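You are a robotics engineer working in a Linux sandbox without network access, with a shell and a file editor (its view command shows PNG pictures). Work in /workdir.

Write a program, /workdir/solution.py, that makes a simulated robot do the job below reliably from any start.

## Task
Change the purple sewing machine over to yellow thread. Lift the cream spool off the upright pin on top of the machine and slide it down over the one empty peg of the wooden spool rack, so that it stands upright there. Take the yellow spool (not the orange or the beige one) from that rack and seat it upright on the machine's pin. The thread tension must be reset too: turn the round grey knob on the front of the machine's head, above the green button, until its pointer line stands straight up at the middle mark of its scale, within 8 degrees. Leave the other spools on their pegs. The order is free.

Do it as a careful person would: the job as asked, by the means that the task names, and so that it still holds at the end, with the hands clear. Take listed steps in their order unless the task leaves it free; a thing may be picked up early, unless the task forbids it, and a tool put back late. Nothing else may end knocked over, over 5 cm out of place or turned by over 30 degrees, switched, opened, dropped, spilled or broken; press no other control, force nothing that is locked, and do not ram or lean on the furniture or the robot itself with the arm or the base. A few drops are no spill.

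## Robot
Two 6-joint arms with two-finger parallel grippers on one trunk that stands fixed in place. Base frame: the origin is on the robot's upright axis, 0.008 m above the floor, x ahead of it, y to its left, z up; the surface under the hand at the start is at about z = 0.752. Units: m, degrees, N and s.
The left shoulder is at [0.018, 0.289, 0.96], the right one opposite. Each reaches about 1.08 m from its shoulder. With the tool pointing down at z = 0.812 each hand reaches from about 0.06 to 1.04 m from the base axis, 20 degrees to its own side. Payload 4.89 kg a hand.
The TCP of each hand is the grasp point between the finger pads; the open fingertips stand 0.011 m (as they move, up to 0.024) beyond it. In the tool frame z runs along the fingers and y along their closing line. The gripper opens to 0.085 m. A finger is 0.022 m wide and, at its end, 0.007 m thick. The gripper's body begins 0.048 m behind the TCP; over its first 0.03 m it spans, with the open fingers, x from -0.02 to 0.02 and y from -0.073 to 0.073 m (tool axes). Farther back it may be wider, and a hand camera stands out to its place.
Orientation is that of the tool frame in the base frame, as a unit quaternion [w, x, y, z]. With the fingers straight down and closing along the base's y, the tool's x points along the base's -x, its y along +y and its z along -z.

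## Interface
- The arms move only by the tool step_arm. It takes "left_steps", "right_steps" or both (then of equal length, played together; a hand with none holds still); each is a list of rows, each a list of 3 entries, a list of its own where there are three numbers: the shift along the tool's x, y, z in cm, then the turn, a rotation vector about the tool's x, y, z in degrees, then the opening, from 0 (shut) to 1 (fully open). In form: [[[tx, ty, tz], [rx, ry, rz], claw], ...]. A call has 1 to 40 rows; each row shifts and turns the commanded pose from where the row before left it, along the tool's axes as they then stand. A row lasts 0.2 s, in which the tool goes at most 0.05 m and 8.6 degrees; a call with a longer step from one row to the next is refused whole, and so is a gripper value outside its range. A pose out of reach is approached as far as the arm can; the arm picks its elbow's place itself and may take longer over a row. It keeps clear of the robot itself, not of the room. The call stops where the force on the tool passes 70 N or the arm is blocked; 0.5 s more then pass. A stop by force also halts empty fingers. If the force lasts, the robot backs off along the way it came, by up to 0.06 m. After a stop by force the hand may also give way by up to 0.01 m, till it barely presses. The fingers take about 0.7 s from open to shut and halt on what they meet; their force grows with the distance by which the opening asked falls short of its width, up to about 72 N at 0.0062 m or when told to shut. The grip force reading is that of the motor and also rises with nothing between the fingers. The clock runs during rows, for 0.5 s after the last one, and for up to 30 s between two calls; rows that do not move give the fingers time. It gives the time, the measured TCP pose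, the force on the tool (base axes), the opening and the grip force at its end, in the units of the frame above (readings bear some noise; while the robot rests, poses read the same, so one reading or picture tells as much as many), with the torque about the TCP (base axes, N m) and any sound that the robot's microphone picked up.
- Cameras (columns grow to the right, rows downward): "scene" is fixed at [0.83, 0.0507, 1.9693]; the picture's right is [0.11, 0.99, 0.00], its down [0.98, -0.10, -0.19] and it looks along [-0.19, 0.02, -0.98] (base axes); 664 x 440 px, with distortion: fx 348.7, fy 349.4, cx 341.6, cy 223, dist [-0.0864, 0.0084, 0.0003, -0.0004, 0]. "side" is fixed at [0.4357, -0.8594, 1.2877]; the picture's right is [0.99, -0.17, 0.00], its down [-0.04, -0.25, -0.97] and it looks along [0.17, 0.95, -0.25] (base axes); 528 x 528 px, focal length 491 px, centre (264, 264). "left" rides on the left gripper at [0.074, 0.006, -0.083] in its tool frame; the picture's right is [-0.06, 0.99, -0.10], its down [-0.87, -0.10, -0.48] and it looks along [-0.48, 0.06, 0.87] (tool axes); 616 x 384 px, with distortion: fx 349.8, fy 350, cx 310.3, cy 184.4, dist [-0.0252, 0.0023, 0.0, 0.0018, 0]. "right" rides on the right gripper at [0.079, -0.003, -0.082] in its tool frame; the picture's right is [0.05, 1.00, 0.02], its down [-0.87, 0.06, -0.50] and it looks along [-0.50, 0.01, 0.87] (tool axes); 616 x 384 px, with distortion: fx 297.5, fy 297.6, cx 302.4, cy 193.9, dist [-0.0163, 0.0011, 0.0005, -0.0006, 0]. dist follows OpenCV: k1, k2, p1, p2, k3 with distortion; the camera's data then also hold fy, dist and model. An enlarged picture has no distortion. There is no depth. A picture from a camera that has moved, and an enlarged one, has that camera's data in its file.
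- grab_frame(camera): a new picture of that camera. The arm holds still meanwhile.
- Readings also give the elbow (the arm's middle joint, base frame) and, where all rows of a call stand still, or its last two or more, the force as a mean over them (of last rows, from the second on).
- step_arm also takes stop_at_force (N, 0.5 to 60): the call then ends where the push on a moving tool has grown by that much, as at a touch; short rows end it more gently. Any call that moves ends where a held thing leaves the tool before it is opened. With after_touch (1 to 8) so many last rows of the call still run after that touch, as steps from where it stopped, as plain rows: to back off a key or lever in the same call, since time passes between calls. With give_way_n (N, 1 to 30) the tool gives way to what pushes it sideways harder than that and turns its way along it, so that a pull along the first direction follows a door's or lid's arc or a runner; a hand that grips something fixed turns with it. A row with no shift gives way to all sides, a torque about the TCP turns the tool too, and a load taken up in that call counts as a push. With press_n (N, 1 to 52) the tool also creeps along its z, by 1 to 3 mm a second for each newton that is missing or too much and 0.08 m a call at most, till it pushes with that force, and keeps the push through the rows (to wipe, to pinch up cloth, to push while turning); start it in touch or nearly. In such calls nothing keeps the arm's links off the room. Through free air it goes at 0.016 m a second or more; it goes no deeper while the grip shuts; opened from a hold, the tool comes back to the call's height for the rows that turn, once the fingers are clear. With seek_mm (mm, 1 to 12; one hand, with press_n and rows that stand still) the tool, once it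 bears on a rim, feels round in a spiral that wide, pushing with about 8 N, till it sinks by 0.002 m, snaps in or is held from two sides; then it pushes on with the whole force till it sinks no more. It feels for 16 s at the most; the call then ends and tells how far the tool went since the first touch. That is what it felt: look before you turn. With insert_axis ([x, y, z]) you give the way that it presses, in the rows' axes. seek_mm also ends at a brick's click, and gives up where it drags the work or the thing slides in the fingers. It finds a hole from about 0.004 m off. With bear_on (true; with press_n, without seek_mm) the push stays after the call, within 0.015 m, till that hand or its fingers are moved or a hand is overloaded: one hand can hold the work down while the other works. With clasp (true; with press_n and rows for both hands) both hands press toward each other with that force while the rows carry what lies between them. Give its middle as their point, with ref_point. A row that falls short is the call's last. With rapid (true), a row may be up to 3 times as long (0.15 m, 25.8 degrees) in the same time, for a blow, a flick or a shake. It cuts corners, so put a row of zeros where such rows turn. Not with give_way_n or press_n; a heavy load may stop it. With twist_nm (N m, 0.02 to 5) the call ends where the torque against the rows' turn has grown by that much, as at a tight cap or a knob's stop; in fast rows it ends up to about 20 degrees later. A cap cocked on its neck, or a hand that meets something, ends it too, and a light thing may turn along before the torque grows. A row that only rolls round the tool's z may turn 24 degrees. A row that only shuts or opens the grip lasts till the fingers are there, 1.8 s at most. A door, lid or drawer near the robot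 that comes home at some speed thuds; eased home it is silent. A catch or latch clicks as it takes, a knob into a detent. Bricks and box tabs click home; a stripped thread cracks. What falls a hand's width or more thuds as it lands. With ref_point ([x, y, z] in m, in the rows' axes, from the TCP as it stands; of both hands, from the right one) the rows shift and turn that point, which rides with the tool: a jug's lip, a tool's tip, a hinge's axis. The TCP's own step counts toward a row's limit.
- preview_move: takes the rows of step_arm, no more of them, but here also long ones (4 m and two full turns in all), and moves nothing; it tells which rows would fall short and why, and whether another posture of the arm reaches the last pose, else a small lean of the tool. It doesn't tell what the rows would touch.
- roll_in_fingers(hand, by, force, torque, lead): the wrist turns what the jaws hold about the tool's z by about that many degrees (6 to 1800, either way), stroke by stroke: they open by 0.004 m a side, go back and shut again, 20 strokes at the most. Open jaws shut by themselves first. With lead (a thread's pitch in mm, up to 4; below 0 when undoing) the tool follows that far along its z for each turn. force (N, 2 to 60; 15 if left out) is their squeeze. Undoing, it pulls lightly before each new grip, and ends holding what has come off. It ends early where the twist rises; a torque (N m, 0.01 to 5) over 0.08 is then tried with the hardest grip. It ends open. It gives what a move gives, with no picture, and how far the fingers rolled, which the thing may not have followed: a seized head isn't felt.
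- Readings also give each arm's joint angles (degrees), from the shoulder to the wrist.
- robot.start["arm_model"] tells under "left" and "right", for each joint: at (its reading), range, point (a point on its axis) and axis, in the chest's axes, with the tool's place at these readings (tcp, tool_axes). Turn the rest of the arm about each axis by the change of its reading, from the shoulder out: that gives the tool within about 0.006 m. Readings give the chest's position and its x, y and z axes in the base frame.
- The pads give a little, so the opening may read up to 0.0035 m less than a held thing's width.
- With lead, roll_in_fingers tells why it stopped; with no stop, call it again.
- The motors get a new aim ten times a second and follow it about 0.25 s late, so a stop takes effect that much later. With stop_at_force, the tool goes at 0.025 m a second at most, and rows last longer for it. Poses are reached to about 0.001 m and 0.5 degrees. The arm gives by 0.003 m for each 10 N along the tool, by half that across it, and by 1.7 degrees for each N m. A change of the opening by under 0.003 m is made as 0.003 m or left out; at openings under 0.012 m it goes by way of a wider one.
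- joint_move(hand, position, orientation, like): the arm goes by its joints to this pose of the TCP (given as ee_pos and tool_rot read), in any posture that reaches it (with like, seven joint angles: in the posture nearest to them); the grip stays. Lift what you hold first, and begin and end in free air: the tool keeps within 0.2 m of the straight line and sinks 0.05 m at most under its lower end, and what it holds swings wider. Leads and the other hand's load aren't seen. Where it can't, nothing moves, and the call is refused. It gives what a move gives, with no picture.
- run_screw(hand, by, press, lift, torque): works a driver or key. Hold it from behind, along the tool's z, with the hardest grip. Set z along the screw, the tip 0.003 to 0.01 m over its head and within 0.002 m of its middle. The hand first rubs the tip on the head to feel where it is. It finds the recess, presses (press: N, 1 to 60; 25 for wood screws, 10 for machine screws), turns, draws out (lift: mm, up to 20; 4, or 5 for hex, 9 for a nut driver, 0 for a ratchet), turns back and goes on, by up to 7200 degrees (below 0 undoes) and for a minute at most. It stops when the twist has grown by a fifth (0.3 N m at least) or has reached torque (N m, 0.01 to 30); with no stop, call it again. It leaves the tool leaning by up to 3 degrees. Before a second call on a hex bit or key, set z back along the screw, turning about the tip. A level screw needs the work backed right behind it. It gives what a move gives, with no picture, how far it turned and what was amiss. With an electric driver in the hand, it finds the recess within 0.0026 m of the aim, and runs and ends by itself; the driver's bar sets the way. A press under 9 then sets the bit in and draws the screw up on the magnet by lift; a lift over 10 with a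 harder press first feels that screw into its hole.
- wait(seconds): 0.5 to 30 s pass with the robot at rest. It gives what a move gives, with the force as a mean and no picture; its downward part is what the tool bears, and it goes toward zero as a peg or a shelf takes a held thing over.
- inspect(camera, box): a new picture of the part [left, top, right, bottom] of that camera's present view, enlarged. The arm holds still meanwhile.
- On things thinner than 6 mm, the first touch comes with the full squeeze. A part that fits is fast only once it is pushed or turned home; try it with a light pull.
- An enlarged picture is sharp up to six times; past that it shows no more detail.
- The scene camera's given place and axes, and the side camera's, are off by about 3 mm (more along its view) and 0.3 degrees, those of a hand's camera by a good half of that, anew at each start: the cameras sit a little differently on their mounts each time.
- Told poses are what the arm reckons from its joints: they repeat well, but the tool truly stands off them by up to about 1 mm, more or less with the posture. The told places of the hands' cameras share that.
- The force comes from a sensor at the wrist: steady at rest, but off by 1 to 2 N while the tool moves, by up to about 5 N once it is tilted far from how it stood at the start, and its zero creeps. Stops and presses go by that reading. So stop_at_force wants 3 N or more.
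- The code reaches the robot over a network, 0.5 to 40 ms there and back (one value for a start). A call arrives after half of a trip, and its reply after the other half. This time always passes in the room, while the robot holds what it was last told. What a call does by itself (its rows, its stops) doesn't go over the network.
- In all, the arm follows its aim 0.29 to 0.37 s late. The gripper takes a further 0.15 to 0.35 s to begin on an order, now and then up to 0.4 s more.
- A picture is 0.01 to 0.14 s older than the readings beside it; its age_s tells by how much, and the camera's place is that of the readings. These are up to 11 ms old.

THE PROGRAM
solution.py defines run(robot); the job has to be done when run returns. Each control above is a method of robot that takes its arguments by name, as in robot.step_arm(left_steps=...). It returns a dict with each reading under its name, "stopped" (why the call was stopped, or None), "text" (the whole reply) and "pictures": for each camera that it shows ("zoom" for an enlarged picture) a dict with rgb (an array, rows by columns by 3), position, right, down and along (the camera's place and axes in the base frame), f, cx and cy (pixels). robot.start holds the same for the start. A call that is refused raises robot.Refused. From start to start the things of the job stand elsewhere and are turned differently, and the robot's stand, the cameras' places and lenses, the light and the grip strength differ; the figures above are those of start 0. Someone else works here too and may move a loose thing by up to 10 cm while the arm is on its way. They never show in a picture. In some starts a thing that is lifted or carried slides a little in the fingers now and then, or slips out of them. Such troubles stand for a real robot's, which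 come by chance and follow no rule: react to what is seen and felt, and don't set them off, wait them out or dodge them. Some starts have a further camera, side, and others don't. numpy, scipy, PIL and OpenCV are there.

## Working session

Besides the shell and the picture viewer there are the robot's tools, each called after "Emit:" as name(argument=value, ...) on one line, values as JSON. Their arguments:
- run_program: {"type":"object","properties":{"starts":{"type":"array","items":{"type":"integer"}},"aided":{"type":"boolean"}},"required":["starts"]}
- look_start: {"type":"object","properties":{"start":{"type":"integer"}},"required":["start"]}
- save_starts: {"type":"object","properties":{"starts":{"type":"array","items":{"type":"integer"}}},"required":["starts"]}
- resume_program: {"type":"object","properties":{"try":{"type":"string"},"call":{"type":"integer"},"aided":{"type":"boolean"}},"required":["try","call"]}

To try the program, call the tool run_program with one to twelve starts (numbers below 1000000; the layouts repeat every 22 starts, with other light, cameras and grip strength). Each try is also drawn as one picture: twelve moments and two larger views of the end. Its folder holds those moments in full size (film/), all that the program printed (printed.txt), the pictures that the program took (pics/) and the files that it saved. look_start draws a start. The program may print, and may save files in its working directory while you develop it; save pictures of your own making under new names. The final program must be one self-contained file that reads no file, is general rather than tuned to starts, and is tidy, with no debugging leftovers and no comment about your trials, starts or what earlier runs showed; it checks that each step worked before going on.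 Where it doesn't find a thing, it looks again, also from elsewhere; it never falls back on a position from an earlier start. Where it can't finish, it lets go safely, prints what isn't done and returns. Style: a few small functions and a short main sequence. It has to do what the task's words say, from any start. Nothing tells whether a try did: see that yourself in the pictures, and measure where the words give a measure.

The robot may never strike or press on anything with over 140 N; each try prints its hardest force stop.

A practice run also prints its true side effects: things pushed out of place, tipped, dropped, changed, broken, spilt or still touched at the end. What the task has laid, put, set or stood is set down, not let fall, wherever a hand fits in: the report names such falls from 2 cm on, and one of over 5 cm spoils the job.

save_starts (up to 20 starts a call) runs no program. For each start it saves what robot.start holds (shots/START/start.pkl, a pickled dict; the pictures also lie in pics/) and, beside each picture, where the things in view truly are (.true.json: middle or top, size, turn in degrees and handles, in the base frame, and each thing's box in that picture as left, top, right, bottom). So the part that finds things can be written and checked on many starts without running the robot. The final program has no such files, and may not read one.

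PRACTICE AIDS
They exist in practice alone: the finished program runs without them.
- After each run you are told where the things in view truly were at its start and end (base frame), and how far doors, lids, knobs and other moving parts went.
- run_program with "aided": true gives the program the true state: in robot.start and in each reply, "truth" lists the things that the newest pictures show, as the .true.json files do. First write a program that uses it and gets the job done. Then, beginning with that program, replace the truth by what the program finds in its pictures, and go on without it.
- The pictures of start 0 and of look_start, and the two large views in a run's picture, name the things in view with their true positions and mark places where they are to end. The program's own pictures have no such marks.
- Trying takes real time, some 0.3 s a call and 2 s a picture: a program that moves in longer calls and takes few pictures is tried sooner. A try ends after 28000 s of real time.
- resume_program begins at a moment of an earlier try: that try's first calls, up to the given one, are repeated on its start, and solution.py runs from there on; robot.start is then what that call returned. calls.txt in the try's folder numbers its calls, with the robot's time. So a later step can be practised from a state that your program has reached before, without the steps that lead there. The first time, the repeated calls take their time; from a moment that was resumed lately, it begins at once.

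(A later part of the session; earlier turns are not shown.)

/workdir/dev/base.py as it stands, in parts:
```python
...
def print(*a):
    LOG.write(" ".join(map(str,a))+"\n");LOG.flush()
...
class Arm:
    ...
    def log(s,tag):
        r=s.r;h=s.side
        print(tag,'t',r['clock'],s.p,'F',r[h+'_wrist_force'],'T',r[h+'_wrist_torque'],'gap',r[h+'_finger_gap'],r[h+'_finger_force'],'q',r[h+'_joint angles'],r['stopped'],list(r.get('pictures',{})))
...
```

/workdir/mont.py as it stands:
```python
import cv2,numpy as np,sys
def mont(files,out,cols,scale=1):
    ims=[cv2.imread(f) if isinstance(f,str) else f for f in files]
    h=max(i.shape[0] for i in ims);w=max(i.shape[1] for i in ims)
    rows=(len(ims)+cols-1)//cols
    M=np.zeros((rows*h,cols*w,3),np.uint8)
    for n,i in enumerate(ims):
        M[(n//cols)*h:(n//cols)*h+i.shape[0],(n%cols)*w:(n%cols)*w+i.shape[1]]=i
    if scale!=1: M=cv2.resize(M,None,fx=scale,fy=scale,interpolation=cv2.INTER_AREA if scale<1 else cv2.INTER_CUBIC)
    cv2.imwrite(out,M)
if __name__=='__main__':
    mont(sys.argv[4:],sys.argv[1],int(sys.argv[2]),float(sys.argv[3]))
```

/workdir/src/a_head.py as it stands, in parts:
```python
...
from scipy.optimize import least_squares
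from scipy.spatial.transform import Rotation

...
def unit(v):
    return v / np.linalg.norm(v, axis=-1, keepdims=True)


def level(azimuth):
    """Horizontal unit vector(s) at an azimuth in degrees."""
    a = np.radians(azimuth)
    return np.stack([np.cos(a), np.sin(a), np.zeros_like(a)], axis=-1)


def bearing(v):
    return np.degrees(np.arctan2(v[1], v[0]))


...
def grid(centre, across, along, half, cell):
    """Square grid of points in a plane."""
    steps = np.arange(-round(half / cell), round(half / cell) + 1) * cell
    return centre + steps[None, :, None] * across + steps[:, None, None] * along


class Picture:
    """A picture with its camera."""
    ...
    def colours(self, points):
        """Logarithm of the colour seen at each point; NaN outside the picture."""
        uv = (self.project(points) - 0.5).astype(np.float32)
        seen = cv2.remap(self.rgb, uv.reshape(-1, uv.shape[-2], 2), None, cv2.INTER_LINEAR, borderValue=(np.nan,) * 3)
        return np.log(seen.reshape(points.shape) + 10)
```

```bash
cd /workdir; cat > src/b_holes.py <<'E'

def greenness(colours):
    """Above zero for green, below zero for purple."""
    return colours @ np.array([-0.5, 1.0, -0.5], np.float32)


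def pits(values, points, radii, least):
    """Points where values dip by least or more below an even ring of the given radii."""
    cell = np.linalg.norm(points[0, 1] - points[0, 0])
    values = cv2.GaussianBlur(values, (0, 0), 0.15 * radii[0] / cell)
    ring = np.array([np.roll(values, np.rint(r * level(a)[:2] / cell).astype(int), (0, 1))
                     for r, a in zip(itertools.cycle(radii), range(0, 360, 20))])
    rim = ring.min(axis=0)
    score = np.nan_to_num(2 * rim - ring.max(axis=0) - values)
    n = round(0.85 * radii[0] / cell)
    found = []
    for i, j in np.argwhere((score > least) & (score == ndimage.maximum_filter(score, 4 * n))):
        if min(i, j) > 2 * n and max(i, j) < len(values) - 2 * n:
            patch = np.s_[i - n:i + n + 1, j - n:j + n + 1]
            depth = np.expm1(values[patch] - rim[i, j]) / np.expm1(values[i, j] - rim[i, j])
            weight = np.nan_to_num(np.clip(depth - 0.3, 0, 0.35))
            found.append(np.tensordot(weight, points[patch]) / weight.sum())
    return np.reshape(found, (-1, 3))


def spool_ends(picture, centre, half):
    """Dark holes in pale discs, as points in the level plane through centre."""
    points = grid(centre, level(0), level(90), half + 0.02, np.clip(half / 250, 0.0005, 0.0015))
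    return pits(np.maximum(picture.colours(points).mean(axis=-1), np.log(45)), points, (0.008, 0.0105), 0.08)


def green_buttons(picture, centre, half):
    """Green dots, as points in the plane through centre that faces the camera."""
    points = grid(centre, *picture.axes[:2], half + 0.04, 0.001)
    return pits(-greenness(picture.colours(points)), points, (0.014, 0.016), 0.15)


def meet(eyes, points):
    """The point nearest to the rays from eyes through points, and by how much they miss it."""
    across = [np.eye(3) - np.outer(d, d) for d in unit(np.array(points) - eyes)]
    spot = np.linalg.lstsq(sum(across), sum(a @ e for a, e in zip(across, eyes)), rcond=None)[0]
    return spot, max(np.linalg.norm(a @ (spot - e)) for a, e in zip(across, eyes))


def triangulate(pictures, finder, centre, half, rise):
    """Places within half of centre, and within rise of its height, that finder sees in all pictures."""
    eyes = np.array([picture.eye for picture in pictures])
    seen = [finder(picture, centre, half) for picture in pictures]
    limit = 0.005 * np.linalg.norm(eyes[0] - centre)
    found = []
    for pair in itertools.product(seen[0], seen[-1]) if all(map(len, seen)) else ():
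        spot = meet(eyes[[0, -1]], pair)[0]
        others = [s[np.argmax(unit(s - e) @ (spot - e))] for s, e in zip(seen[1:-1], eyes[1:-1])]
        spot, miss = meet(eyes, [pair[0], *others, pair[1]])
        if miss < limit and np.linalg.norm(spot - centre) < half and abs(spot[2] - centre[2]) < rise:
            found.append(spot)
    return np.reshape(sorted(found, key=lambda spot: np.linalg.norm(spot - centre)), (-1, 3))


def sight_machine(picture):
    """Rough top of the spool on the purple machine and the azimuth that faces the machine, or None."""
    points = grid(MACHINE_AREA, level(0), level(90), 0.6, 0.002)
    green = greenness(picture.colours(points))
    purple = cv2.GaussianBlur(np.nan_to_num(np.nanmedian(green) - green), (0, 0), 1.5) > 0.12
    blobs, count = ndimage.label(ndimage.binary_opening(purple, iterations=2))
    body = points[blobs == 1 + np.argmax(np.bincount(blobs.ravel(), minlength=2)[1:])]
    if len(body) < 2500:
        return None

    def sharpness(azimuth):
        counts = np.histogram((body - body.mean(axis=0)) @ level(azimuth), np.arange(-0.3, 0.3, 0.001))[0]
        return np.sum(ndimage.gaussian_filter1d(counts.astype(float), 3, order=1) ** 2)

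    for end in spool_ends(picture, body.mean(axis=0), 0.25):
        if np.linalg.norm(body - end, axis=1).min() < 0.045:
            return end, max(np.arange(-45, 45, 0.5), key=sharpness)
    return None


def sight_rack(picture):
    """Rough middle of the rack's spool tops and the azimuth that faces the rack, or None."""
    ends = spool_ends(picture, RACK_AREA, 0.65)
    apart = np.linalg.norm(ends[:, None] - ends, axis=-1)
    ends = largest_group(ends[(apart < 0.032).sum(axis=1) == 1])
    if len(ends) < 7:
        return None
    along = np.linalg.svd(ends - ends.mean(axis=0))[2][0]
    return ends.mean(axis=0), bearing(along) % 180 - 90


def largest_group(tops):
    """The largest set of spool tops that stand next to each other."""
    if len(tops) == 0:
        return tops
    groups = connected_components(np.linalg.norm(tops[:, None] - tops, axis=-1) < 0.095)[1]
    return tops[groups == np.bincount(groups).argmax()]

E
sed -i 's/^from scipy.spatial.transform/from scipy.sparse.csgraph import connected_components\n&/; s/^UP = .*/&\nRACK_AREA = np.array([0.45, 0.0, 0.84])\nMACHINE_AREA = np.array([0.9, 0.0, 1.05])/' src/a_head.py
cat > t1.py <<'E'
exec(open('src/a_head.py').read()+open('src/b_holes.py').read())
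import pickle,glob,json,time
for f in sorted(glob.glob('shots/*/start.pkl')):
    d=pickle.load(open(f,'rb'));s=f.split('/')[1]
    t={x['name']:x for x in json.load(open(f'shots/{s}/pics/000_scene.true.json'))['things']}
    g=np.array(t['free rack peg']['top']);y=np.array(t['yellow thread spool']['centre']);c=np.array(t['cream thread spool']['centre'])
    P=Picture(d['pictures']['scene']);t0=time.time()
    m=sight_machine(P);r=sight_rack(P)
    print(s,m and '%.0f %.1f'%(np.linalg.norm((m[0]-c)[:2])*1e3,m[1]-t['spool pin']['yaw']-90),r and '%.0f %.1f'%(np.linalg.norm((r[0]-(g+y)/2)[:2])*1e3,r[1]-t['free rack peg']['yaw']-90),end=' | ')
    assert abs(abs(d['left_tool_rot'][2])-1)<0.002 and abs(abs(d['right_tool_rot'][2])-1)<0.002 and d['left_joint angles'][5]>0 and d['right_joint angles'][5]>0
print(time.time()-t0)
E
python3 t1.py
```

```text
0 1 0.0 7 -0.5 | 1 5 0.0 6 -0.5 | 10 5 0.5 8 -0.8 | 100 5 -0.5 4 -1.1 | 1000 4 0.0 1 -1.2 | 11 None 10 -0.1 | 12 1 -0.5 11 -2.6 | 123456 170 -0.5 1 -0.8 | 13 5 0.0 7 -0.5 | 14 5 -1.0 2 -1.1 | 15 None 21 -5.7 | 16 179 -0.5 9 2.8 | 17 161 -0.5 9 -0.7 | 18 2 -1.0 4 -0.1 | 19 4 -0.5 4 -0.8 | 2 9 0.0 7 -0.4 | 20 None 2 -0.7 | 200 157 0.0 14 -1.7 | 20002 1 0.0 1 -0.4 | 21 None 6 -1.3 | 22 79 1.0 28 -0.6 | 23 6 -0.5 21 -2.9 | 234567 9 -0.5 11 -1.1 | 24 5 0.5 2 -0.6 | 25 4 -0.5 3 -0.9 | 26 None 17 -2.5 | 27 4 0.5 2 -0.4 | 28 3 0.0 18 -2.1 | 29 2 -0.5 2 -0.6 | 3 None 16 -2.3 | 30 2 -0.5 13 -2.8 | 300 None None | 31 181 -0.5 12 -3.2 | 32 4 0.5 15 -2.2 | 33 11 0.0 11 -0.5 | 34 3 -0.5 4 -0.9 | 345678 2 -0.5 3 -1.1 | 35 4 0.0 5 -0.8 | 36 2 0.0 18 -2.9 | 37 7 0.0 5 -0.4 | 38 4 0.0 9 -0.6 | 39 8 0.0 6 -0.5 | 4 7 0.0 11 -0.2 | 400 4 0.0 17 -1.2 | 456789 156 0.0 6 -0.7 | 5 168 0.0 3 -1.1 | 500 4 -1.0 10 -0.4 | 5001 14 1.0 4 -3.0 | 567890 3 0.0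 3 -0.6 | 6 222 0.0 93 -12.9 | 678901 4 -0.5 7 -1.3 | 7 2 0.5 9 -0.7 | 750 7 -0.5 6 -1.1 | 77003 6 -0.5 8 -1.1 | 789012 7 0.0 9 0.0 | 8 2 0.0 2 0.1 | 890123 None 8 -1.3 | 9 157 0.0 3 0.2 | 901234 144 4.0 7 -0.0 | 999999 6 4.5 3 0.1 | 0.23583412170410156
```

```bash
cd /workdir; cat > t2.py <<'E'
exec(open('src/a_head.py').read()+open('src/b_holes.py').read())
import pickle,sys
from mont import mont
ims=[]
for s in sys.argv[1:]:
    d=pickle.load(open(f'shots/{s}/start.pkl','rb'))
    P=Picture(d['pictures']['scene'])
    points = grid(MACHINE_AREA, level(0), level(90), 0.4, 0.002)
    col=P.colours(points);green = greenness(col)
    pp=cv2.GaussianBlur(np.nan_to_num(np.nanmedian(green) - green), (0, 0), 1.5)
    ims+=[np.r_[np.nan_to_num(np.exp(col)-10)[:,80:-80,::-1].astype(np.uint8),cv2.applyColorMap(np.clip(pp[:,80:-80]*500,0,255).astype(np.uint8),cv2.COLORMAP_JET)]]
mont(ims,'my/a.png',7)
E
python3 t2.py 11 15 26 300 901234 999999 890123
```

```text
(no output)
```

View /workdir/my/a.png

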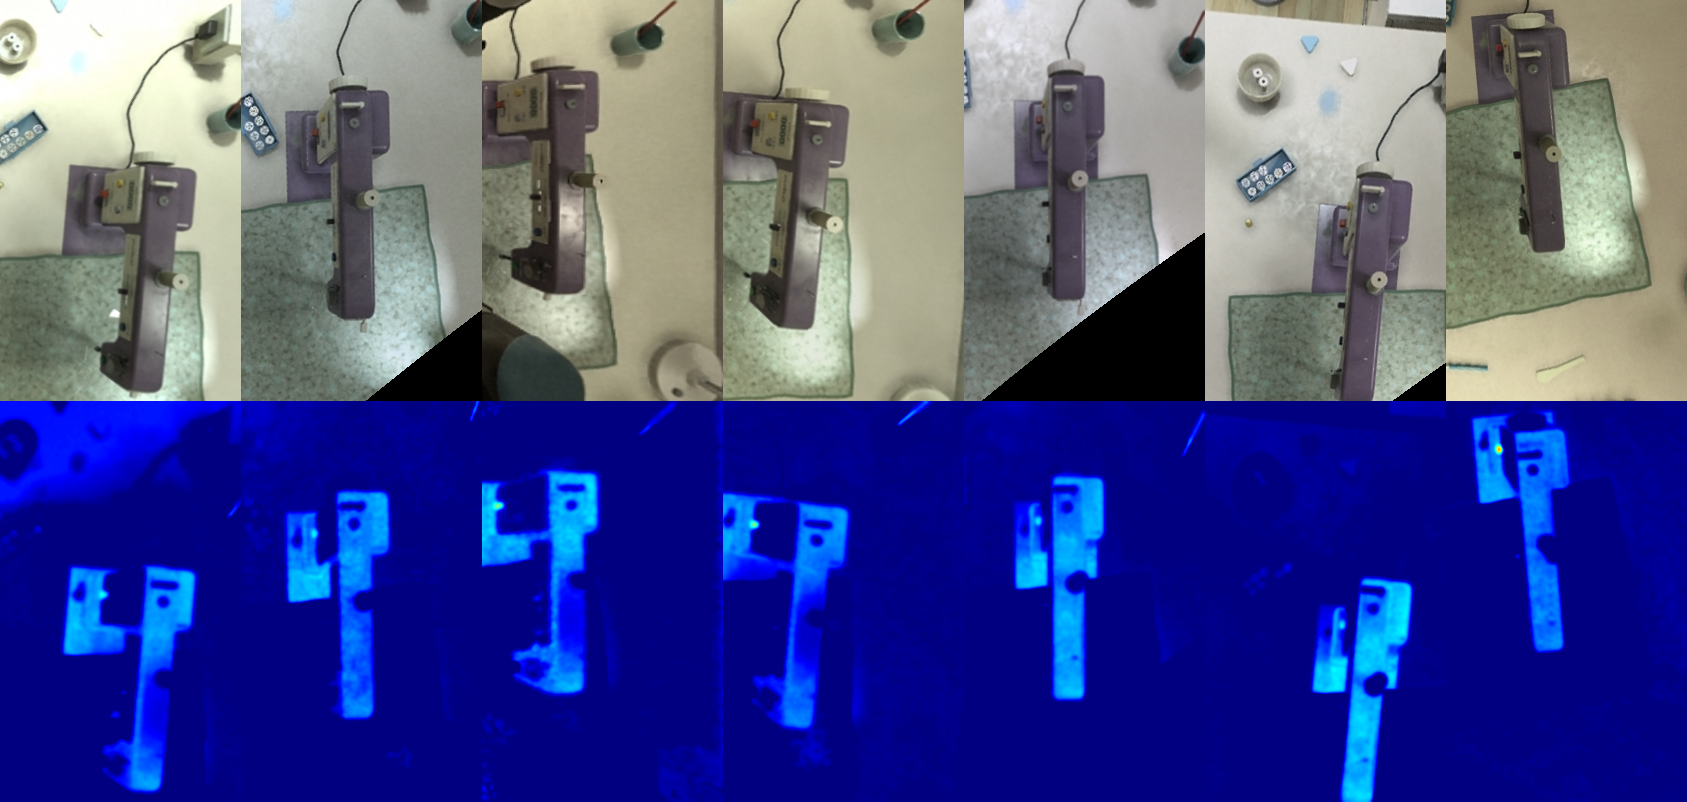

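```bash
cd /workdir && ls && cat src/a_head.py && cat src/b_holes.py
```

```text
dev
kin.py
mont.py
my
pics
runs
shots
show.py
solution.py
src
start0
summ.py
t1.py
t2.py
"""Change the sewing machine over to yellow thread and reset its tension knob."""
import itertools

import cv2
import numpy as np
from scipy import ndimage
from scipy.optimize import least_squares
from scipy.sparse.csgraph import connected_components
from scipy.spatial.transform import Rotation

UP = np.array([0.0, 0.0, 1.0])
RACK_AREA = np.array([0.45, 0.0, 0.84])
MACHINE_AREA = np.array([0.9, 0.0, 1.05])


class Trouble(Exception):
    """A step did not work."""


def unit(v):
    return v / np.linalg.norm(v, axis=-1, keepdims=True)


def level(azimuth):
    """Horizontal unit vector(s) at an azimuth in degrees."""
    a = np.radians(azimuth)
    return np.stack([np.cos(a), np.sin(a), np.zeros_like(a)], axis=-1)


def bearing(v):
    return np.degrees(np.arctan2(v[1], v[0]))


def frame(azimuth, pitch, roll):
    """Tool axes for fingers that point at an azimuth and dip by pitch; at roll 0 the camera is underneath."""
    return Rotation.from_euler("ZYZ", [azimuth, 90 + pitch, roll], degrees=True).as_matrix()


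def grid(centre, across, along, half, cell):
    """Square grid of points in a plane."""
    steps = np.arange(-round(half / cell), round(half / cell) + 1) * cell
    return centre + steps[None, :, None] * across + steps[:, None, None] * along


class Picture:
    """A picture with its camera."""

    def __init__(self, data):
        self.rgb = np.asarray(data["rgb"], np.float32)
        self.eye = np.array(data["position"], float)
        self.axes = np.array([data["right"], data["down"], data["along"]], float)
        self.focal = np.array([data["f"], data.get("fy", data["f"])])
        self.middle = np.array([data["cx"], data["cy"]])
        self.dist = data.get("dist", np.zeros(5))

    def project(self, points):
        x, y, z = np.moveaxis((points - self.eye) @ self.axes.T, -1, 0)
        x, y = (np.clip(v / np.maximum(z, 1e-3), -1.5, 1.5) for v in (x, y))
        k1, k2, p1, p2, k3 = self.dist
        r = x * x + y * y
        bent = [x * k + 2 * p1 * x * y + p2 * (r + 2 * x * x), y * k + 2 * p2 * x * y + p1 * (r + 2 * y * y)]
        return np.stack(bent, axis=-1) * self.focal + self.middle

    def colours(self, points):
        """Logarithm of the colour seen at each point; NaN outside the picture."""
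        uv = (self.project(points) - 0.5).astype(np.float32)
        seen = cv2.remap(self.rgb, uv.reshape(-1, uv.shape[-2], 2), None, cv2.INTER_LINEAR, borderValue=(np.nan,) * 3)
        return np.log(seen.reshape(points.shape) + 10)


def greenness(colours):
    """Above zero for green, below zero for purple."""
    return colours @ np.array([-0.5, 1.0, -0.5], np.float32)


def pits(values, points, radii, least):
    """Points where values dip by least or more below an even ring of the given radii."""
    cell = np.linalg.norm(points[0, 1] - points[0, 0])
    values = cv2.GaussianBlur(values, (0, 0), 0.15 * radii[0] / cell)
    ring = np.array([np.roll(values, np.rint(r * level(a)[:2] / cell).astype(int), (0, 1))
                     for r, a in zip(itertools.cycle(radii), range(0, 360, 20))])
    rim = ring.min(axis=0)
    score = np.nan_to_num(2 * rim - ring.max(axis=0) - values)
    n = round(0.85 * radii[0] / cell)
    found = []
    for i, j in np.argwhere((score > least) & (score == ndimage.maximum_filter(score, 4 * n))):
        if min(i, j) > 2 * n and max(i, j) < len(values) - 2 * n:
            patch = np.s_[i - n:i + n + 1, j - n:j + n + 1]
            depth = np.expm1(values[patch] - rim[i, j]) / np.expm1(values[i, j] - rim[i, j])
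            weight = np.nan_to_num(np.clip(depth - 0.3, 0, 0.35))
            found.append(np.tensordot(weight, points[patch]) / weight.sum())
    return np.reshape(found, (-1, 3))


def spool_ends(picture, centre, half):
    """Dark holes in pale discs, as points in the level plane through centre."""
    points = grid(centre, level(0), level(90), half + 0.02, np.clip(half / 250, 0.0005, 0.0015))
    return pits(np.maximum(picture.colours(points).mean(axis=-1), np.log(45)), points, (0.008, 0.0105), 0.08)


def green_buttons(picture, centre, half):
    """Green dots, as points in the plane through centre that faces the camera."""
    points = grid(centre, *picture.axes[:2], half + 0.04, 0.001)
    return pits(-greenness(picture.colours(points)), points, (0.014, 0.016), 0.15)


def meet(eyes, points):
    """The point nearest to the rays from eyes through points, and by how much they miss it."""
    across = [np.eye(3) - np.outer(d, d) for d in unit(np.array(points) - eyes)]
    spot = np.linalg.lstsq(sum(across), sum(a @ e for a, e in zip(across, eyes)), rcond=None)[0]
    return spot, max(np.linalg.norm(a @ (spot - e)) for a, e in zip(across, eyes))


def triangulate(pictures, finder, centre, half, rise):
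    """Places within half of centre, and within rise of its height, that finder sees in all pictures."""
    eyes = np.array([picture.eye for picture in pictures])
    seen = [finder(picture, centre, half) for picture in pictures]
    limit = 0.005 * np.linalg.norm(eyes[0] - centre)
    found = []
    for pair in itertools.product(seen[0], seen[-1]) if all(map(len, seen)) else ():
        spot = meet(eyes[[0, -1]], pair)[0]
        others = [s[np.argmax(unit(s - e) @ (spot - e))] for s, e in zip(seen[1:-1], eyes[1:-1])]
        spot, miss = meet(eyes, [pair[0], *others, pair[1]])
        if miss < limit and np.linalg.norm(spot - centre) < half and abs(spot[2] - centre[2]) < rise:
            found.append(spot)
    return np.reshape(sorted(found, key=lambda spot: np.linalg.norm(spot - centre)), (-1, 3))


def sight_machine(picture):
    """Rough top of the spool on the purple machine and the azimuth that faces the machine, or None."""
    points = grid(MACHINE_AREA, level(0), level(90), 0.6, 0.002)
    green = greenness(picture.colours(points))
    purple = cv2.GaussianBlur(np.nan_to_num(np.nanmedian(green) - green), (0, 0), 1.5) > 0.12
    blobs, count = ndimage.label(ndimage.binary_opening(purple, iterations=2))
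    body = points[blobs == 1 + np.argmax(np.bincount(blobs.ravel(), minlength=2)[1:])]
    if len(body) < 2500:
        return None

    def sharpness(azimuth):
        counts = np.histogram((body - body.mean(axis=0)) @ level(azimuth), np.arange(-0.3, 0.3, 0.001))[0]
        return np.sum(ndimage.gaussian_filter1d(counts.astype(float), 3, order=1) ** 2)

    for end in spool_ends(picture, body.mean(axis=0), 0.25):
        if np.linalg.norm(body - end, axis=1).min() < 0.045:
            return end, max(np.arange(-45, 45, 0.5), key=sharpness)
    return None


def sight_rack(picture):
    """Rough middle of the rack's spool tops and the azimuth that faces the rack, or None."""
    ends = spool_ends(picture, RACK_AREA, 0.65)
    apart = np.linalg.norm(ends[:, None] - ends, axis=-1)
    ends = largest_group(ends[(apart < 0.032).sum(axis=1) == 1])
    if len(ends) < 7:
        return None
    along = np.linalg.svd(ends - ends.mean(axis=0))[2][0]
    return ends.mean(axis=0), bearing(along) % 180 - 90


def largest_group(tops):
    """The largest set of spool tops that stand next to each other."""
    if len(tops) == 0:
        return tops
    groups = connected_components(np.linalg.norm(tops[:, None] - tops, axis=-1) < 0.095)[1]
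    return tops[groups == np.bincount(groups).argmax()]
```

```bash
cd /workdir && cat dev/base.py && cat dev/e2.py && cat kin.py && cat show.py && cat t1.py && ls runs | tail -30
```

```text
import pickle, time
import cv2
import numpy as np
from scipy.spatial.transform import Rotation as Rot
np.set_printoptions(precision=4,suppress=True,linewidth=200)
LOG=open("log.txt","w")
def print(*a):
    LOG.write(" ".join(map(str,a))+"\n");LOG.flush()
def ori(az,pitch,camup=0):
    az,pitch=np.radians([az,pitch])
    z=np.array([np.cos(az)*np.cos(pitch),np.sin(az)*np.cos(pitch),-np.sin(pitch)])
    y=np.array([-np.sin(az),np.cos(az),0])*(-1 if camup else 1)
    return np.c_[np.cross(y,z),y,z]
class Arm:
    def __init__(s,robot,side):
        s.robot,s.side,s.r,s.claw=robot,side,robot.start,1.0
        c=robot.start['pictures'].get(side) or robot.grab_frame(camera=side)['pictures'][side]
        s.cp=s.R.T@(c['position']-s.p); s.cR=s.R.T@np.c_[c['right'],c['down'],c['along']]
    @property
    def p(s): return np.array(s.r[s.side+'_ee_pos'])
    @property
    def R(s): return Rot.from_quat(s.r[s.side+'_tool_rot'],scalar_first=True).as_matrix()
    def log(s,tag):
        r=s.r;h=s.side
        print(tag,'t',r['clock'],s.p,'F',r[h+'_wrist_force'],'T',r[h+'_wrist_torque'],'gap',r[h+'_finger_gap'],r[h+'_finger_force'],'q',r[h+'_joint angles'],r['stopped'],list(r.get('pictures',{})))
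    def line(s,p=None,R=None,claw=None,step=0.03,hold=0,**kw):
        p0,R0=s.p,s.R
        p=p0 if p is None else np.array(p,float);R=R0 if R is None else R
        if claw is not None: s.claw=claw
        rv=Rot.from_matrix(R0.T@R).as_rotvec()
        n=int(max(1,np.ceil(np.linalg.norm(p-p0)/step),np.ceil(np.degrees(np.linalg.norm(rv))/7)))
        n=min(n,40-hold)
        rows=[]
        for i in range(n):
            Ri=R0@Rot.from_rotvec(rv*i/n).as_matrix()
            rows.append([(Ri.T@(p-p0)/n*100).tolist(),np.degrees(rv/n).tolist(),s.claw])
        rows+=[[[0,0,0],[0,0,0],s.claw]]*hold
        s.r=s.robot.step_arm(**{s.side+'_steps':rows},**kw)
        s.log('line err %s %.2f'%((s.p-p)*1000,np.degrees(Rot.from_matrix(s.R.T@R).magnitude())))
        return s.r
    def joint(s,p,R,like=None):
        kw={} if like is None else {'like':list(map(float,like))}
        s.r=s.robot.joint_move(hand=s.side,position=list(map(float,p)),orientation=Rot.from_matrix(R).as_quat(scalar_first=True).tolist(),**kw)
        s.log('joint')
    def pic(s,name):
        c=s.robot.grab_frame(camera=s.side)['pictures'][s.side]
        pickle.dump(c,open(name+'.pkl','wb'));return c
    def zoom(s,name,c,X,half):
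        d=np.array(X)-c['position'];z=d@c['along']
        u=c['cx']+c['f']*(d@c['right'])/z;v=c['cy']+c['f']*(d@c['down'])/z;h=half*c['f']/z
        box=[int(max(0,u-h)),int(max(0,v-h)),int(min(616,u+h)),int(min(384,v+h))]
        r=s.robot.inspect(camera=s.side,box=box);k=r['pictures']['zoom']
        print(name,box,{a:(b if a!='rgb' else b.shape) for a,b in k.items()})
        pickle.dump(k,open(name+'.pkl','wb'));return k
    def view(s,X,R,dist):
        return np.array(X)-R@s.cR[:,2]*dist-R@s.cp
def truth(r): return {t['name']:t for t in (r['truth']['things'] if isinstance(r['truth'],dict) else r['truth'])}
def rel(a,robot,name,tag):
    T=truth(robot.grab_frame(camera=a.side))
    t=T[name];d=np.array(t['centre'])-a.p
    z=a.R[:,2];h=np.array([z[0],z[1],0]);h/=np.linalg.norm(h)
    print('REL',tag,name,'fwd %.1f lat %.1f up %.1f tilt %s'%(d@h*1e3,d@a.R[:,1]*1e3,d[2]*1e3,t['tilt']),'gap',a.r[a.side+'_finger_gap'],'t',a.r['clock'],'peg',T['free rack peg']['top'],T['free rack peg']['yaw'],a.r['stopped'])
    return T
def azto(side,p): return np.degrees(np.arctan2(p[1]-(0.29 if side=='left' else -0.29),p[0]-0.03))
def carry(a,robot,name,dst,az0,az1):
    T=truth(robot.grab_frame(camera='scene'))
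    c=np.array(T[name]['centre']);R=ori(az0,40)
    G=c+[0,0,0.008]
    a.line(G-R[:,2]*0.12+[0,0,0.08],R,claw=0.62)
    T=rel(a,robot,name,'near');G=np.array(T[name]['centre'])+[0,0,0.008]
    a.line(G-R[:,2]*0.05,R)
    T=rel(a,robot,name,'near2');G=np.array(T[name]['centre'])+[0,0,0.008]
    a.line(G,R,step=0.01,hold=2)
    a.line(claw=0.0,hold=3)
    rel(a,robot,name,'shut')
    a.line(G+[0,0,0.07],R,step=0.006)
    rel(a,robot,name,'lifted')
    g=np.array(T[dst]['top']);R1=ori(az1,40)
    if dst=='spool pin':
        a.line(G+[0,0,0.12],R)
        a.line(g+[-0.15,0,0.11],R1)
    else:
        a.line(G+[-0.15,0,0.07],R)
        a.line(g+[0,0,0.16],R1)
    T=rel(a,robot,name,'carried');g=np.array(T[dst]['top'])
    a.line(g+[0,0,0.10],R1,hold=2)
    T=rel(a,robot,name,'above');g=np.array(T[dst]['top'])
    if a.r[a.side+'_finger_gap']<0.02: 
        print('DROPPED');robot.grab_frame(camera='scene');a.line(a.p+[-0.0,0,0.03]-R1[:,2]*0.1,claw=0.62);return
    d=np.array(T[name]['centre'])-a.p;d[2]=0
    a.line(g-d+[0,0,0.095],R1,hold=2)
    a.line(g-d+[0,0,0.025],R1,step=0.004,stop_at_force=5)
    rel(a,robot,name,'down')
    a.line(claw=0.62,hold=2)
    a.line(a.p-R1[:,2]*0.06,R1)
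    a.line(a.p-R1[:,2]*0.04+[0,0,0.1],R1)
def run(robot):
    T=truth(robot.start)
    L=Arm(robot,'left');Rr=Arm(robot,'right')
    L.line([0.45,0.45,1.15],ori(0,70));Rr.line([0.45,-0.45,1.15],ori(0,70))
    c=np.array(T['cream thread spool']['centre']);yaw=T['free rack peg']['yaw']+90
    carry(L,robot,'cream thread spool','free rack peg',azto('left',c),yaw-85)
    L.line([0.45,0.45,1.15],ori(0,70))
    carry(Rr,robot,'yellow thread spool','spool pin',yaw+85,azto('right',c))
    Rr.line([0.45,-0.45,1.15],ori(0,70))
    k=np.array(T['tension dial']['centre']);ax=np.array(T['tension dial']['axis']);ax/=np.linalg.norm(ax)
    az=np.degrees(np.arctan2(ax[1],ax[0]))
    def kR(roll): return ori(az,0,1)@Rot.from_euler('z',roll,degrees=True).as_matrix()
    try: L.joint(k-ax*0.12+[0,0,0.2],kR(-90),like=[10,20,0,100,30,-90,-90])
    except robot.Refused as e: print('REFUSED',e);return
    L.line(k-ax*0.06,kR(-90-19),claw=0.55)
    L.pic('k0')
    L.line(k-ax*0.016,kR(-90-19),step=0.004,stop_at_force=5)
    L.line(claw=0.33,hold=3)
    L.pic('k1');robot.grab_frame(camera='side')
    r=L.line(R=kR(-90+19),hold=2);print(r['text'][-200:])
    L.line(claw=0.55,hold=2)
    L.line(k-ax*0.1)
import numpy as np, pickle, json
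from scipy.spatial.transform import Rotation as Rot
from scipy.optimize import least_squares
d=pickle.load(open('shots/0/start.pkl','rb'))
AM=d['arm_model'];CH=np.array(d['chest position'])
def fk(hand,q,pts=False):
    m=AM[hand];R=np.eye(3);t=np.zeros(3);P=[]
    for a,p,q0,qi in zip(m['axis'],m['point'],m['at'],q):
        P.append(R@p+t+CH)
        r=Rot.from_rotvec(np.array(a)*np.radians(qi-q0)).as_matrix()
        t=t+R@(p-r@p);R=R@r
    out=R@m['tcp']+t+CH,R@np.array(m['tool_axes']).T
    return (*out,np.array(P)) if pts else out
def ik(hand,p,R,seed):
    m=AM[hand];idx=[0,1,3,4,5,6];rg=np.array(m['range'])[idx]
    def f(x):
        q=np.zeros(7);q[idx]=x
        a,b=fk(hand,q)
        return np.r_[a-p,0.3*Rot.from_matrix(b@R.T).as_rotvec()]
    s=least_squares(f,np.clip(np.array(seed,float)[idx],rg[:,0]+1,rg[:,1]-1),bounds=(rg[:,0],rg[:,1]),max_nfev=60)
    q=np.zeros(7);q[idx]=s.x
    return q,np.linalg.norm(s.fun)
def ori(az,pitch,camup):
    az,pitch=np.radians([az,pitch])
    z=np.array([np.cos(az)*np.cos(pitch),np.sin(az)*np.cos(pitch),-np.sin(pitch)])
    y=np.array([-np.sin(az),np.cos(az),0])*(-1 if camup else 1)
    return np.c_[np.cross(y,z),y,z]
def allik(hand,p,R):
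    out=[]
    for q4 in (0,90,180,250):
      for q5 in (90,-90):
        for q6 in (-120,0,120):
            q,e=ik(hand,p,R,[10,30,0,70,q4,q5,q6])
            if e<1e-4 and not any(np.abs(q-o).max()<2 for o in out): out.append(q)
    return out
if __name__=='__main__':
    np.set_printoptions(precision=2,suppress=True,linewidth=200)
    for name,p in (('pinfar',[0.994,0.03,1.11]),('pinnear',[0.84,-0.08,1.04]),('peg',[0.33,0.1,0.805]),('peg2',[0.33,0.39,0.805])):
      for pitch in (0,20,35,50):
        for cu in (0,1):
            az=np.degrees(np.arctan2(p[1]-0.29,p[0]-0.03))
            for q in allik('left',np.array(p),ori(az,pitch,cu)):
                print(name,pitch,cu,round(az),q.round(0),fk('left',q,1)[2][3:6].round(2).tolist())
import sys,pickle,cv2,numpy as np
from mont import mont
out,cols,rot=sys.argv[1],int(sys.argv[2]),int(sys.argv[3])
ims=[]
for f in sys.argv[4:]:
    i=cv2.imread(f) if f.endswith('png') else pickle.load(open(f,'rb'))['rgb'][:,:,::-1]
    i=np.ascontiguousarray(i[::-1,::-1] if rot else i)
    cv2.putText(i,f.replace('runs/','').replace('pics/',''),(3,12),0,0.45,(0,255,255),1)
    ims.append(i)
mont(ims,out,cols)
exec(open('src/a_head.py').read()+open('src/b_holes.py').read())
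import pickle,glob,json,time
for f in sorted(glob.glob('shots/*/start.pkl')):
    d=pickle.load(open(f,'rb'));s=f.split('/')[1]
    t={x['name']:x for x in json.load(open(f'shots/{s}/pics/000_scene.true.json'))['things']}
    g=np.array(t['free rack peg']['top']);y=np.array(t['yellow thread spool']['centre']);c=np.array(t['cream thread spool']['centre'])
    P=Picture(d['pictures']['scene']);t0=time.time()
    m=sight_machine(P);r=sight_rack(P)
    print(s,m and '%.0f %.1f'%(np.linalg.norm((m[0]-c)[:2])*1e3,m[1]-t['spool pin']['yaw']-90),r and '%.0f %.1f'%(np.linalg.norm((r[0]-(g+y)/2)[:2])*1e3,r[1]-t['free rack peg']['yaw']-90),end=' | ')
    assert abs(abs(d['left_tool_rot'][2])-1)<0.002 and abs(abs(d['right_tool_rot'][2])-1)<0.002 and d['left_joint angles'][5]>0 and d['right_joint angles'][5]>0
print(time.time()-t0)
004_start0
005_start0
005_start1
005_start10
005_start11
005_start2
005_start3
005_start4
005_start5
005_start6
005_start7
005_start8
005_start9
006_start9
007_start5
```

View /workdir/start0/pics/000_scene.png

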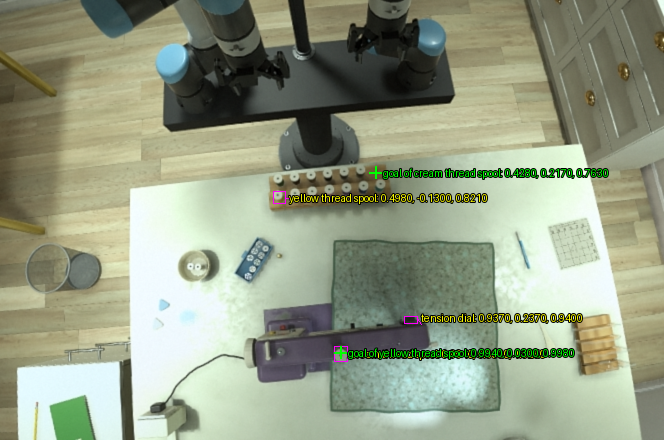

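View /workdir/start0/pics/000_side.png

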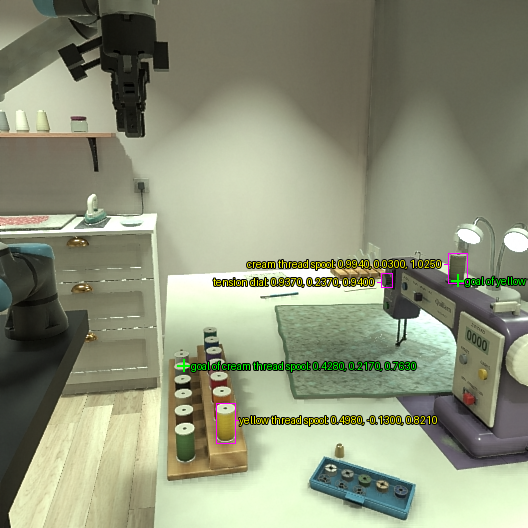

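```bash
cd /workdir && ls runs/004_start0 && cat dev/e1.py | head -70 && python show.py my/a.png 3 1 runs/004_start0/{c0,c1,c2,c3,c4,c5,g0,g1,g2}.pkl && python show.py my/b.png 3 0 runs/004_start0/{m0,k0,k1,k2,k3,k4}.pkl; python -c "
import pickle
d=pickle.load(open('shots/0/start.pkl','rb'))
print(d['arm_model'])
print(d.keys())
"; cat shots/0/pics/000_scene.true.json | python -c "
import json,sys
for t in json.load(sys.stdin)['things']: print(t)"
```

```text
c0.pkl
c1.pkl
c2.pkl
c3.pkl
c4.pkl
c5.pkl
calls.txt
film
film.png
g0.pkl
g1.pkl
g2.pkl
k0.pkl
k1.pkl
k2.pkl
k3.pkl
k4.pkl
m0.pkl
pics
printed.txt
solution.py
def run(robot):
    T=truth(robot.start);print(T)
    a=Arm(robot,'left')
    k=np.array(T['tension dial']['pivot']);c=np.array(T['cream thread spool']['centre']);g=np.array(T['free rack peg']['top'])
    R=ori(0,35)
    r=a.line(a.view(k+[0,-.08,0.1],R,0.4),R);print(r['text'])
    a.pic('m0')
    R=ori(0,30)
    a.line(a.view(k,R,0.17),R)
    p=a.pic('k0');a.zoom('k1',p,k,0.04);a.zoom('k2',p,k,0.07)
    R=ori(-50,35)
    a.line(a.view(k,R,0.17),R)
    p=a.pic('k3');a.zoom('k4',p,k,0.05)
    R=ori(-15,40)
    a.line(a.view(c,R,0.20),R)
    p=a.pic('c0');a.zoom('c1',p,c,0.045)
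    G=c+[0,0,0.008]
    a.line(G-R[:,2]*0.05,R,claw=0.7)
    a.line(G,R,step=0.01,hold=2)
    p=a.pic('c2')
    r=a.line(claw=0.0,hold=3);print(r['text'])
    p=a.pic('c3')
    a.line(G+[0,0,0.075],R,step=0.005)
    p=a.pic('c4');a.zoom('c5',p,c+[0,0,0.02],0.05)
    a.line(G+[-0.15,0,0.075],R)
    R=ori(-80,40)
    a.line(g+[0,0,0.25],R)
    a.line(g+[0,0,0.11],R)
    p=a.pic('g0');a.zoom('g1',p,g+[0,0,0.05],0.05)
    r=a.line(g+[0,0,0.03],R,step=0.004,stop_at_force=5);print(r['text'])
    p=a.pic('g2')
    robot.grab_frame(camera='side')
{'left': {'at': [17.97, -15.39, 0.0, 78.48, 63.18, 90.11, 17.92], 'range': [[-170.0, 170.0], [-95.0, 112.0], [0.0, 0.0], [2.0, 164.0], [-66.0, 273.0], [-170.0, 170.0], [-175.0, 175.0]], 'point': [[0.06, 0.42, 0.0], [0.0174, 0.2887, 0.0], [0.0174, 0.2887, 0.0], [-0.0495, 0.4481, 0.4098], [0.283, 0.3403, 0.5872], [0.2439, 0.2195, 0.5872], [0.3392, 0.1888, 0.4873]], 'axis': [[0.0, 0.0, -1.0], [0.3085, 0.9512, 0.0], [0.0, 0.0, 0.0], [0.3085, 0.9512, 0.0], [-0.3085, -0.9512, 0.0], [0.9512, -0.3085, 0.0016], [-0.0021, -0.0013, 1.0]], 'slides': [False, False, False, False, False, False, False], 'tcp': [0.3395, 0.189, 0.3453], 'tool_axes': [[-1.0, 0.0008, -0.0021], [0.0008, 1.0, 0.0013], [0.0021, 0.0013, -1.0]]}, 'right': {'at': [29.69, -2.35, 0.0, 69.37, 67.03, 90.0, 29.7], 'range': [[-170.0, 170.0], [-95.0, 112.0], [0.0, 0.0], [2.0, 164.0], [-66.0, 273.0], [-170.0, 170.0], [-175.0, 175.0]], 'point': [[0.06, -0.42, 0.0], [-0.0084, -0.3001, 0.0], [-0.0084, -0.3001, 0.0], [0.0414, -0.4225, 0.4246], [0.3549, -0.2438, 0.5777], [0.292, -0.1335, 0.5777], [0.3789, -0.0839, 0.4777]], 'axis': [[0.0, 0.0, 1.0], [-0.4953, 0.8687, 0.0], [0.0, 0.0, 0.0], [-0.4953, 0.8687, 0.0], [0.4953, -0.8687, 0.0], [-0.8687, -0.4953, -0.0002], [0.0002, 0.0001, -1.0]], 'slides':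 [False, False, False, False, False, False, False], 'tcp': [0.3789, -0.0839, 0.3356], 'tool_axes': [[-1.0, 0.0001, -0.0002], [0.0001, 1.0, 0.0001], [0.0002, 0.0001, -1.0]]}}
dict_keys(['stopped', 'text', 'clock', 'left_ee_pos', 'left_tool_rot', 'left_wrist_force', 'left_wrist_torque', 'left_finger_gap', 'left_finger_force', 'left_joint angles', 'left_elbow', 'right_ee_pos', 'right_tool_rot', 'right_wrist_force', 'right_wrist_torque', 'right_finger_gap', 'right_finger_force', 'right_joint angles', 'right_elbow', 'chest position', 'chest axes', 'pictures', 'arm_model'])
{'name': 'cream thread spool', 'centre': [0.994, 0.03, 1.025], 'size': [0.032, 0.032, 0.055], 'yaw': -90.0, 'tilt': 0, 'foot_top_z': [0.998, 1.053], 'box': [334, 346, 347, 361]}
{'name': 'free rack peg', 'top': [0.428, 0.217, 0.763], 'size': [0.04, 0.04], 'yaw': -90.0}
{'name': 'yellow thread spool', 'centre': [0.498, -0.13, 0.821], 'size': [0.032, 0.032, 0.055], 'yaw': 65.0, 'tilt': 0, 'foot_top_z': [0.794, 0.849], 'box': [273, 191, 285, 203]}
{'name': 'spool pin', 'top': [0.994, 0.03, 0.998], 'size': [0.04, 0.04], 'yaw': -90.0}
{'name': 'tension dial', 'centre': [0.937, 0.237, 0.94], 'handles': [[0.935, 0.237, 0.94]], 'moves': 'turns', 'axis': [1.0, 0.0, 0.0], 'pivot': [0.942, 0.237, 0.94], 'now': -38.0, 'shut_open': [-40.0, 40.0], 'box': [404, 316, 417, 323]}
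```

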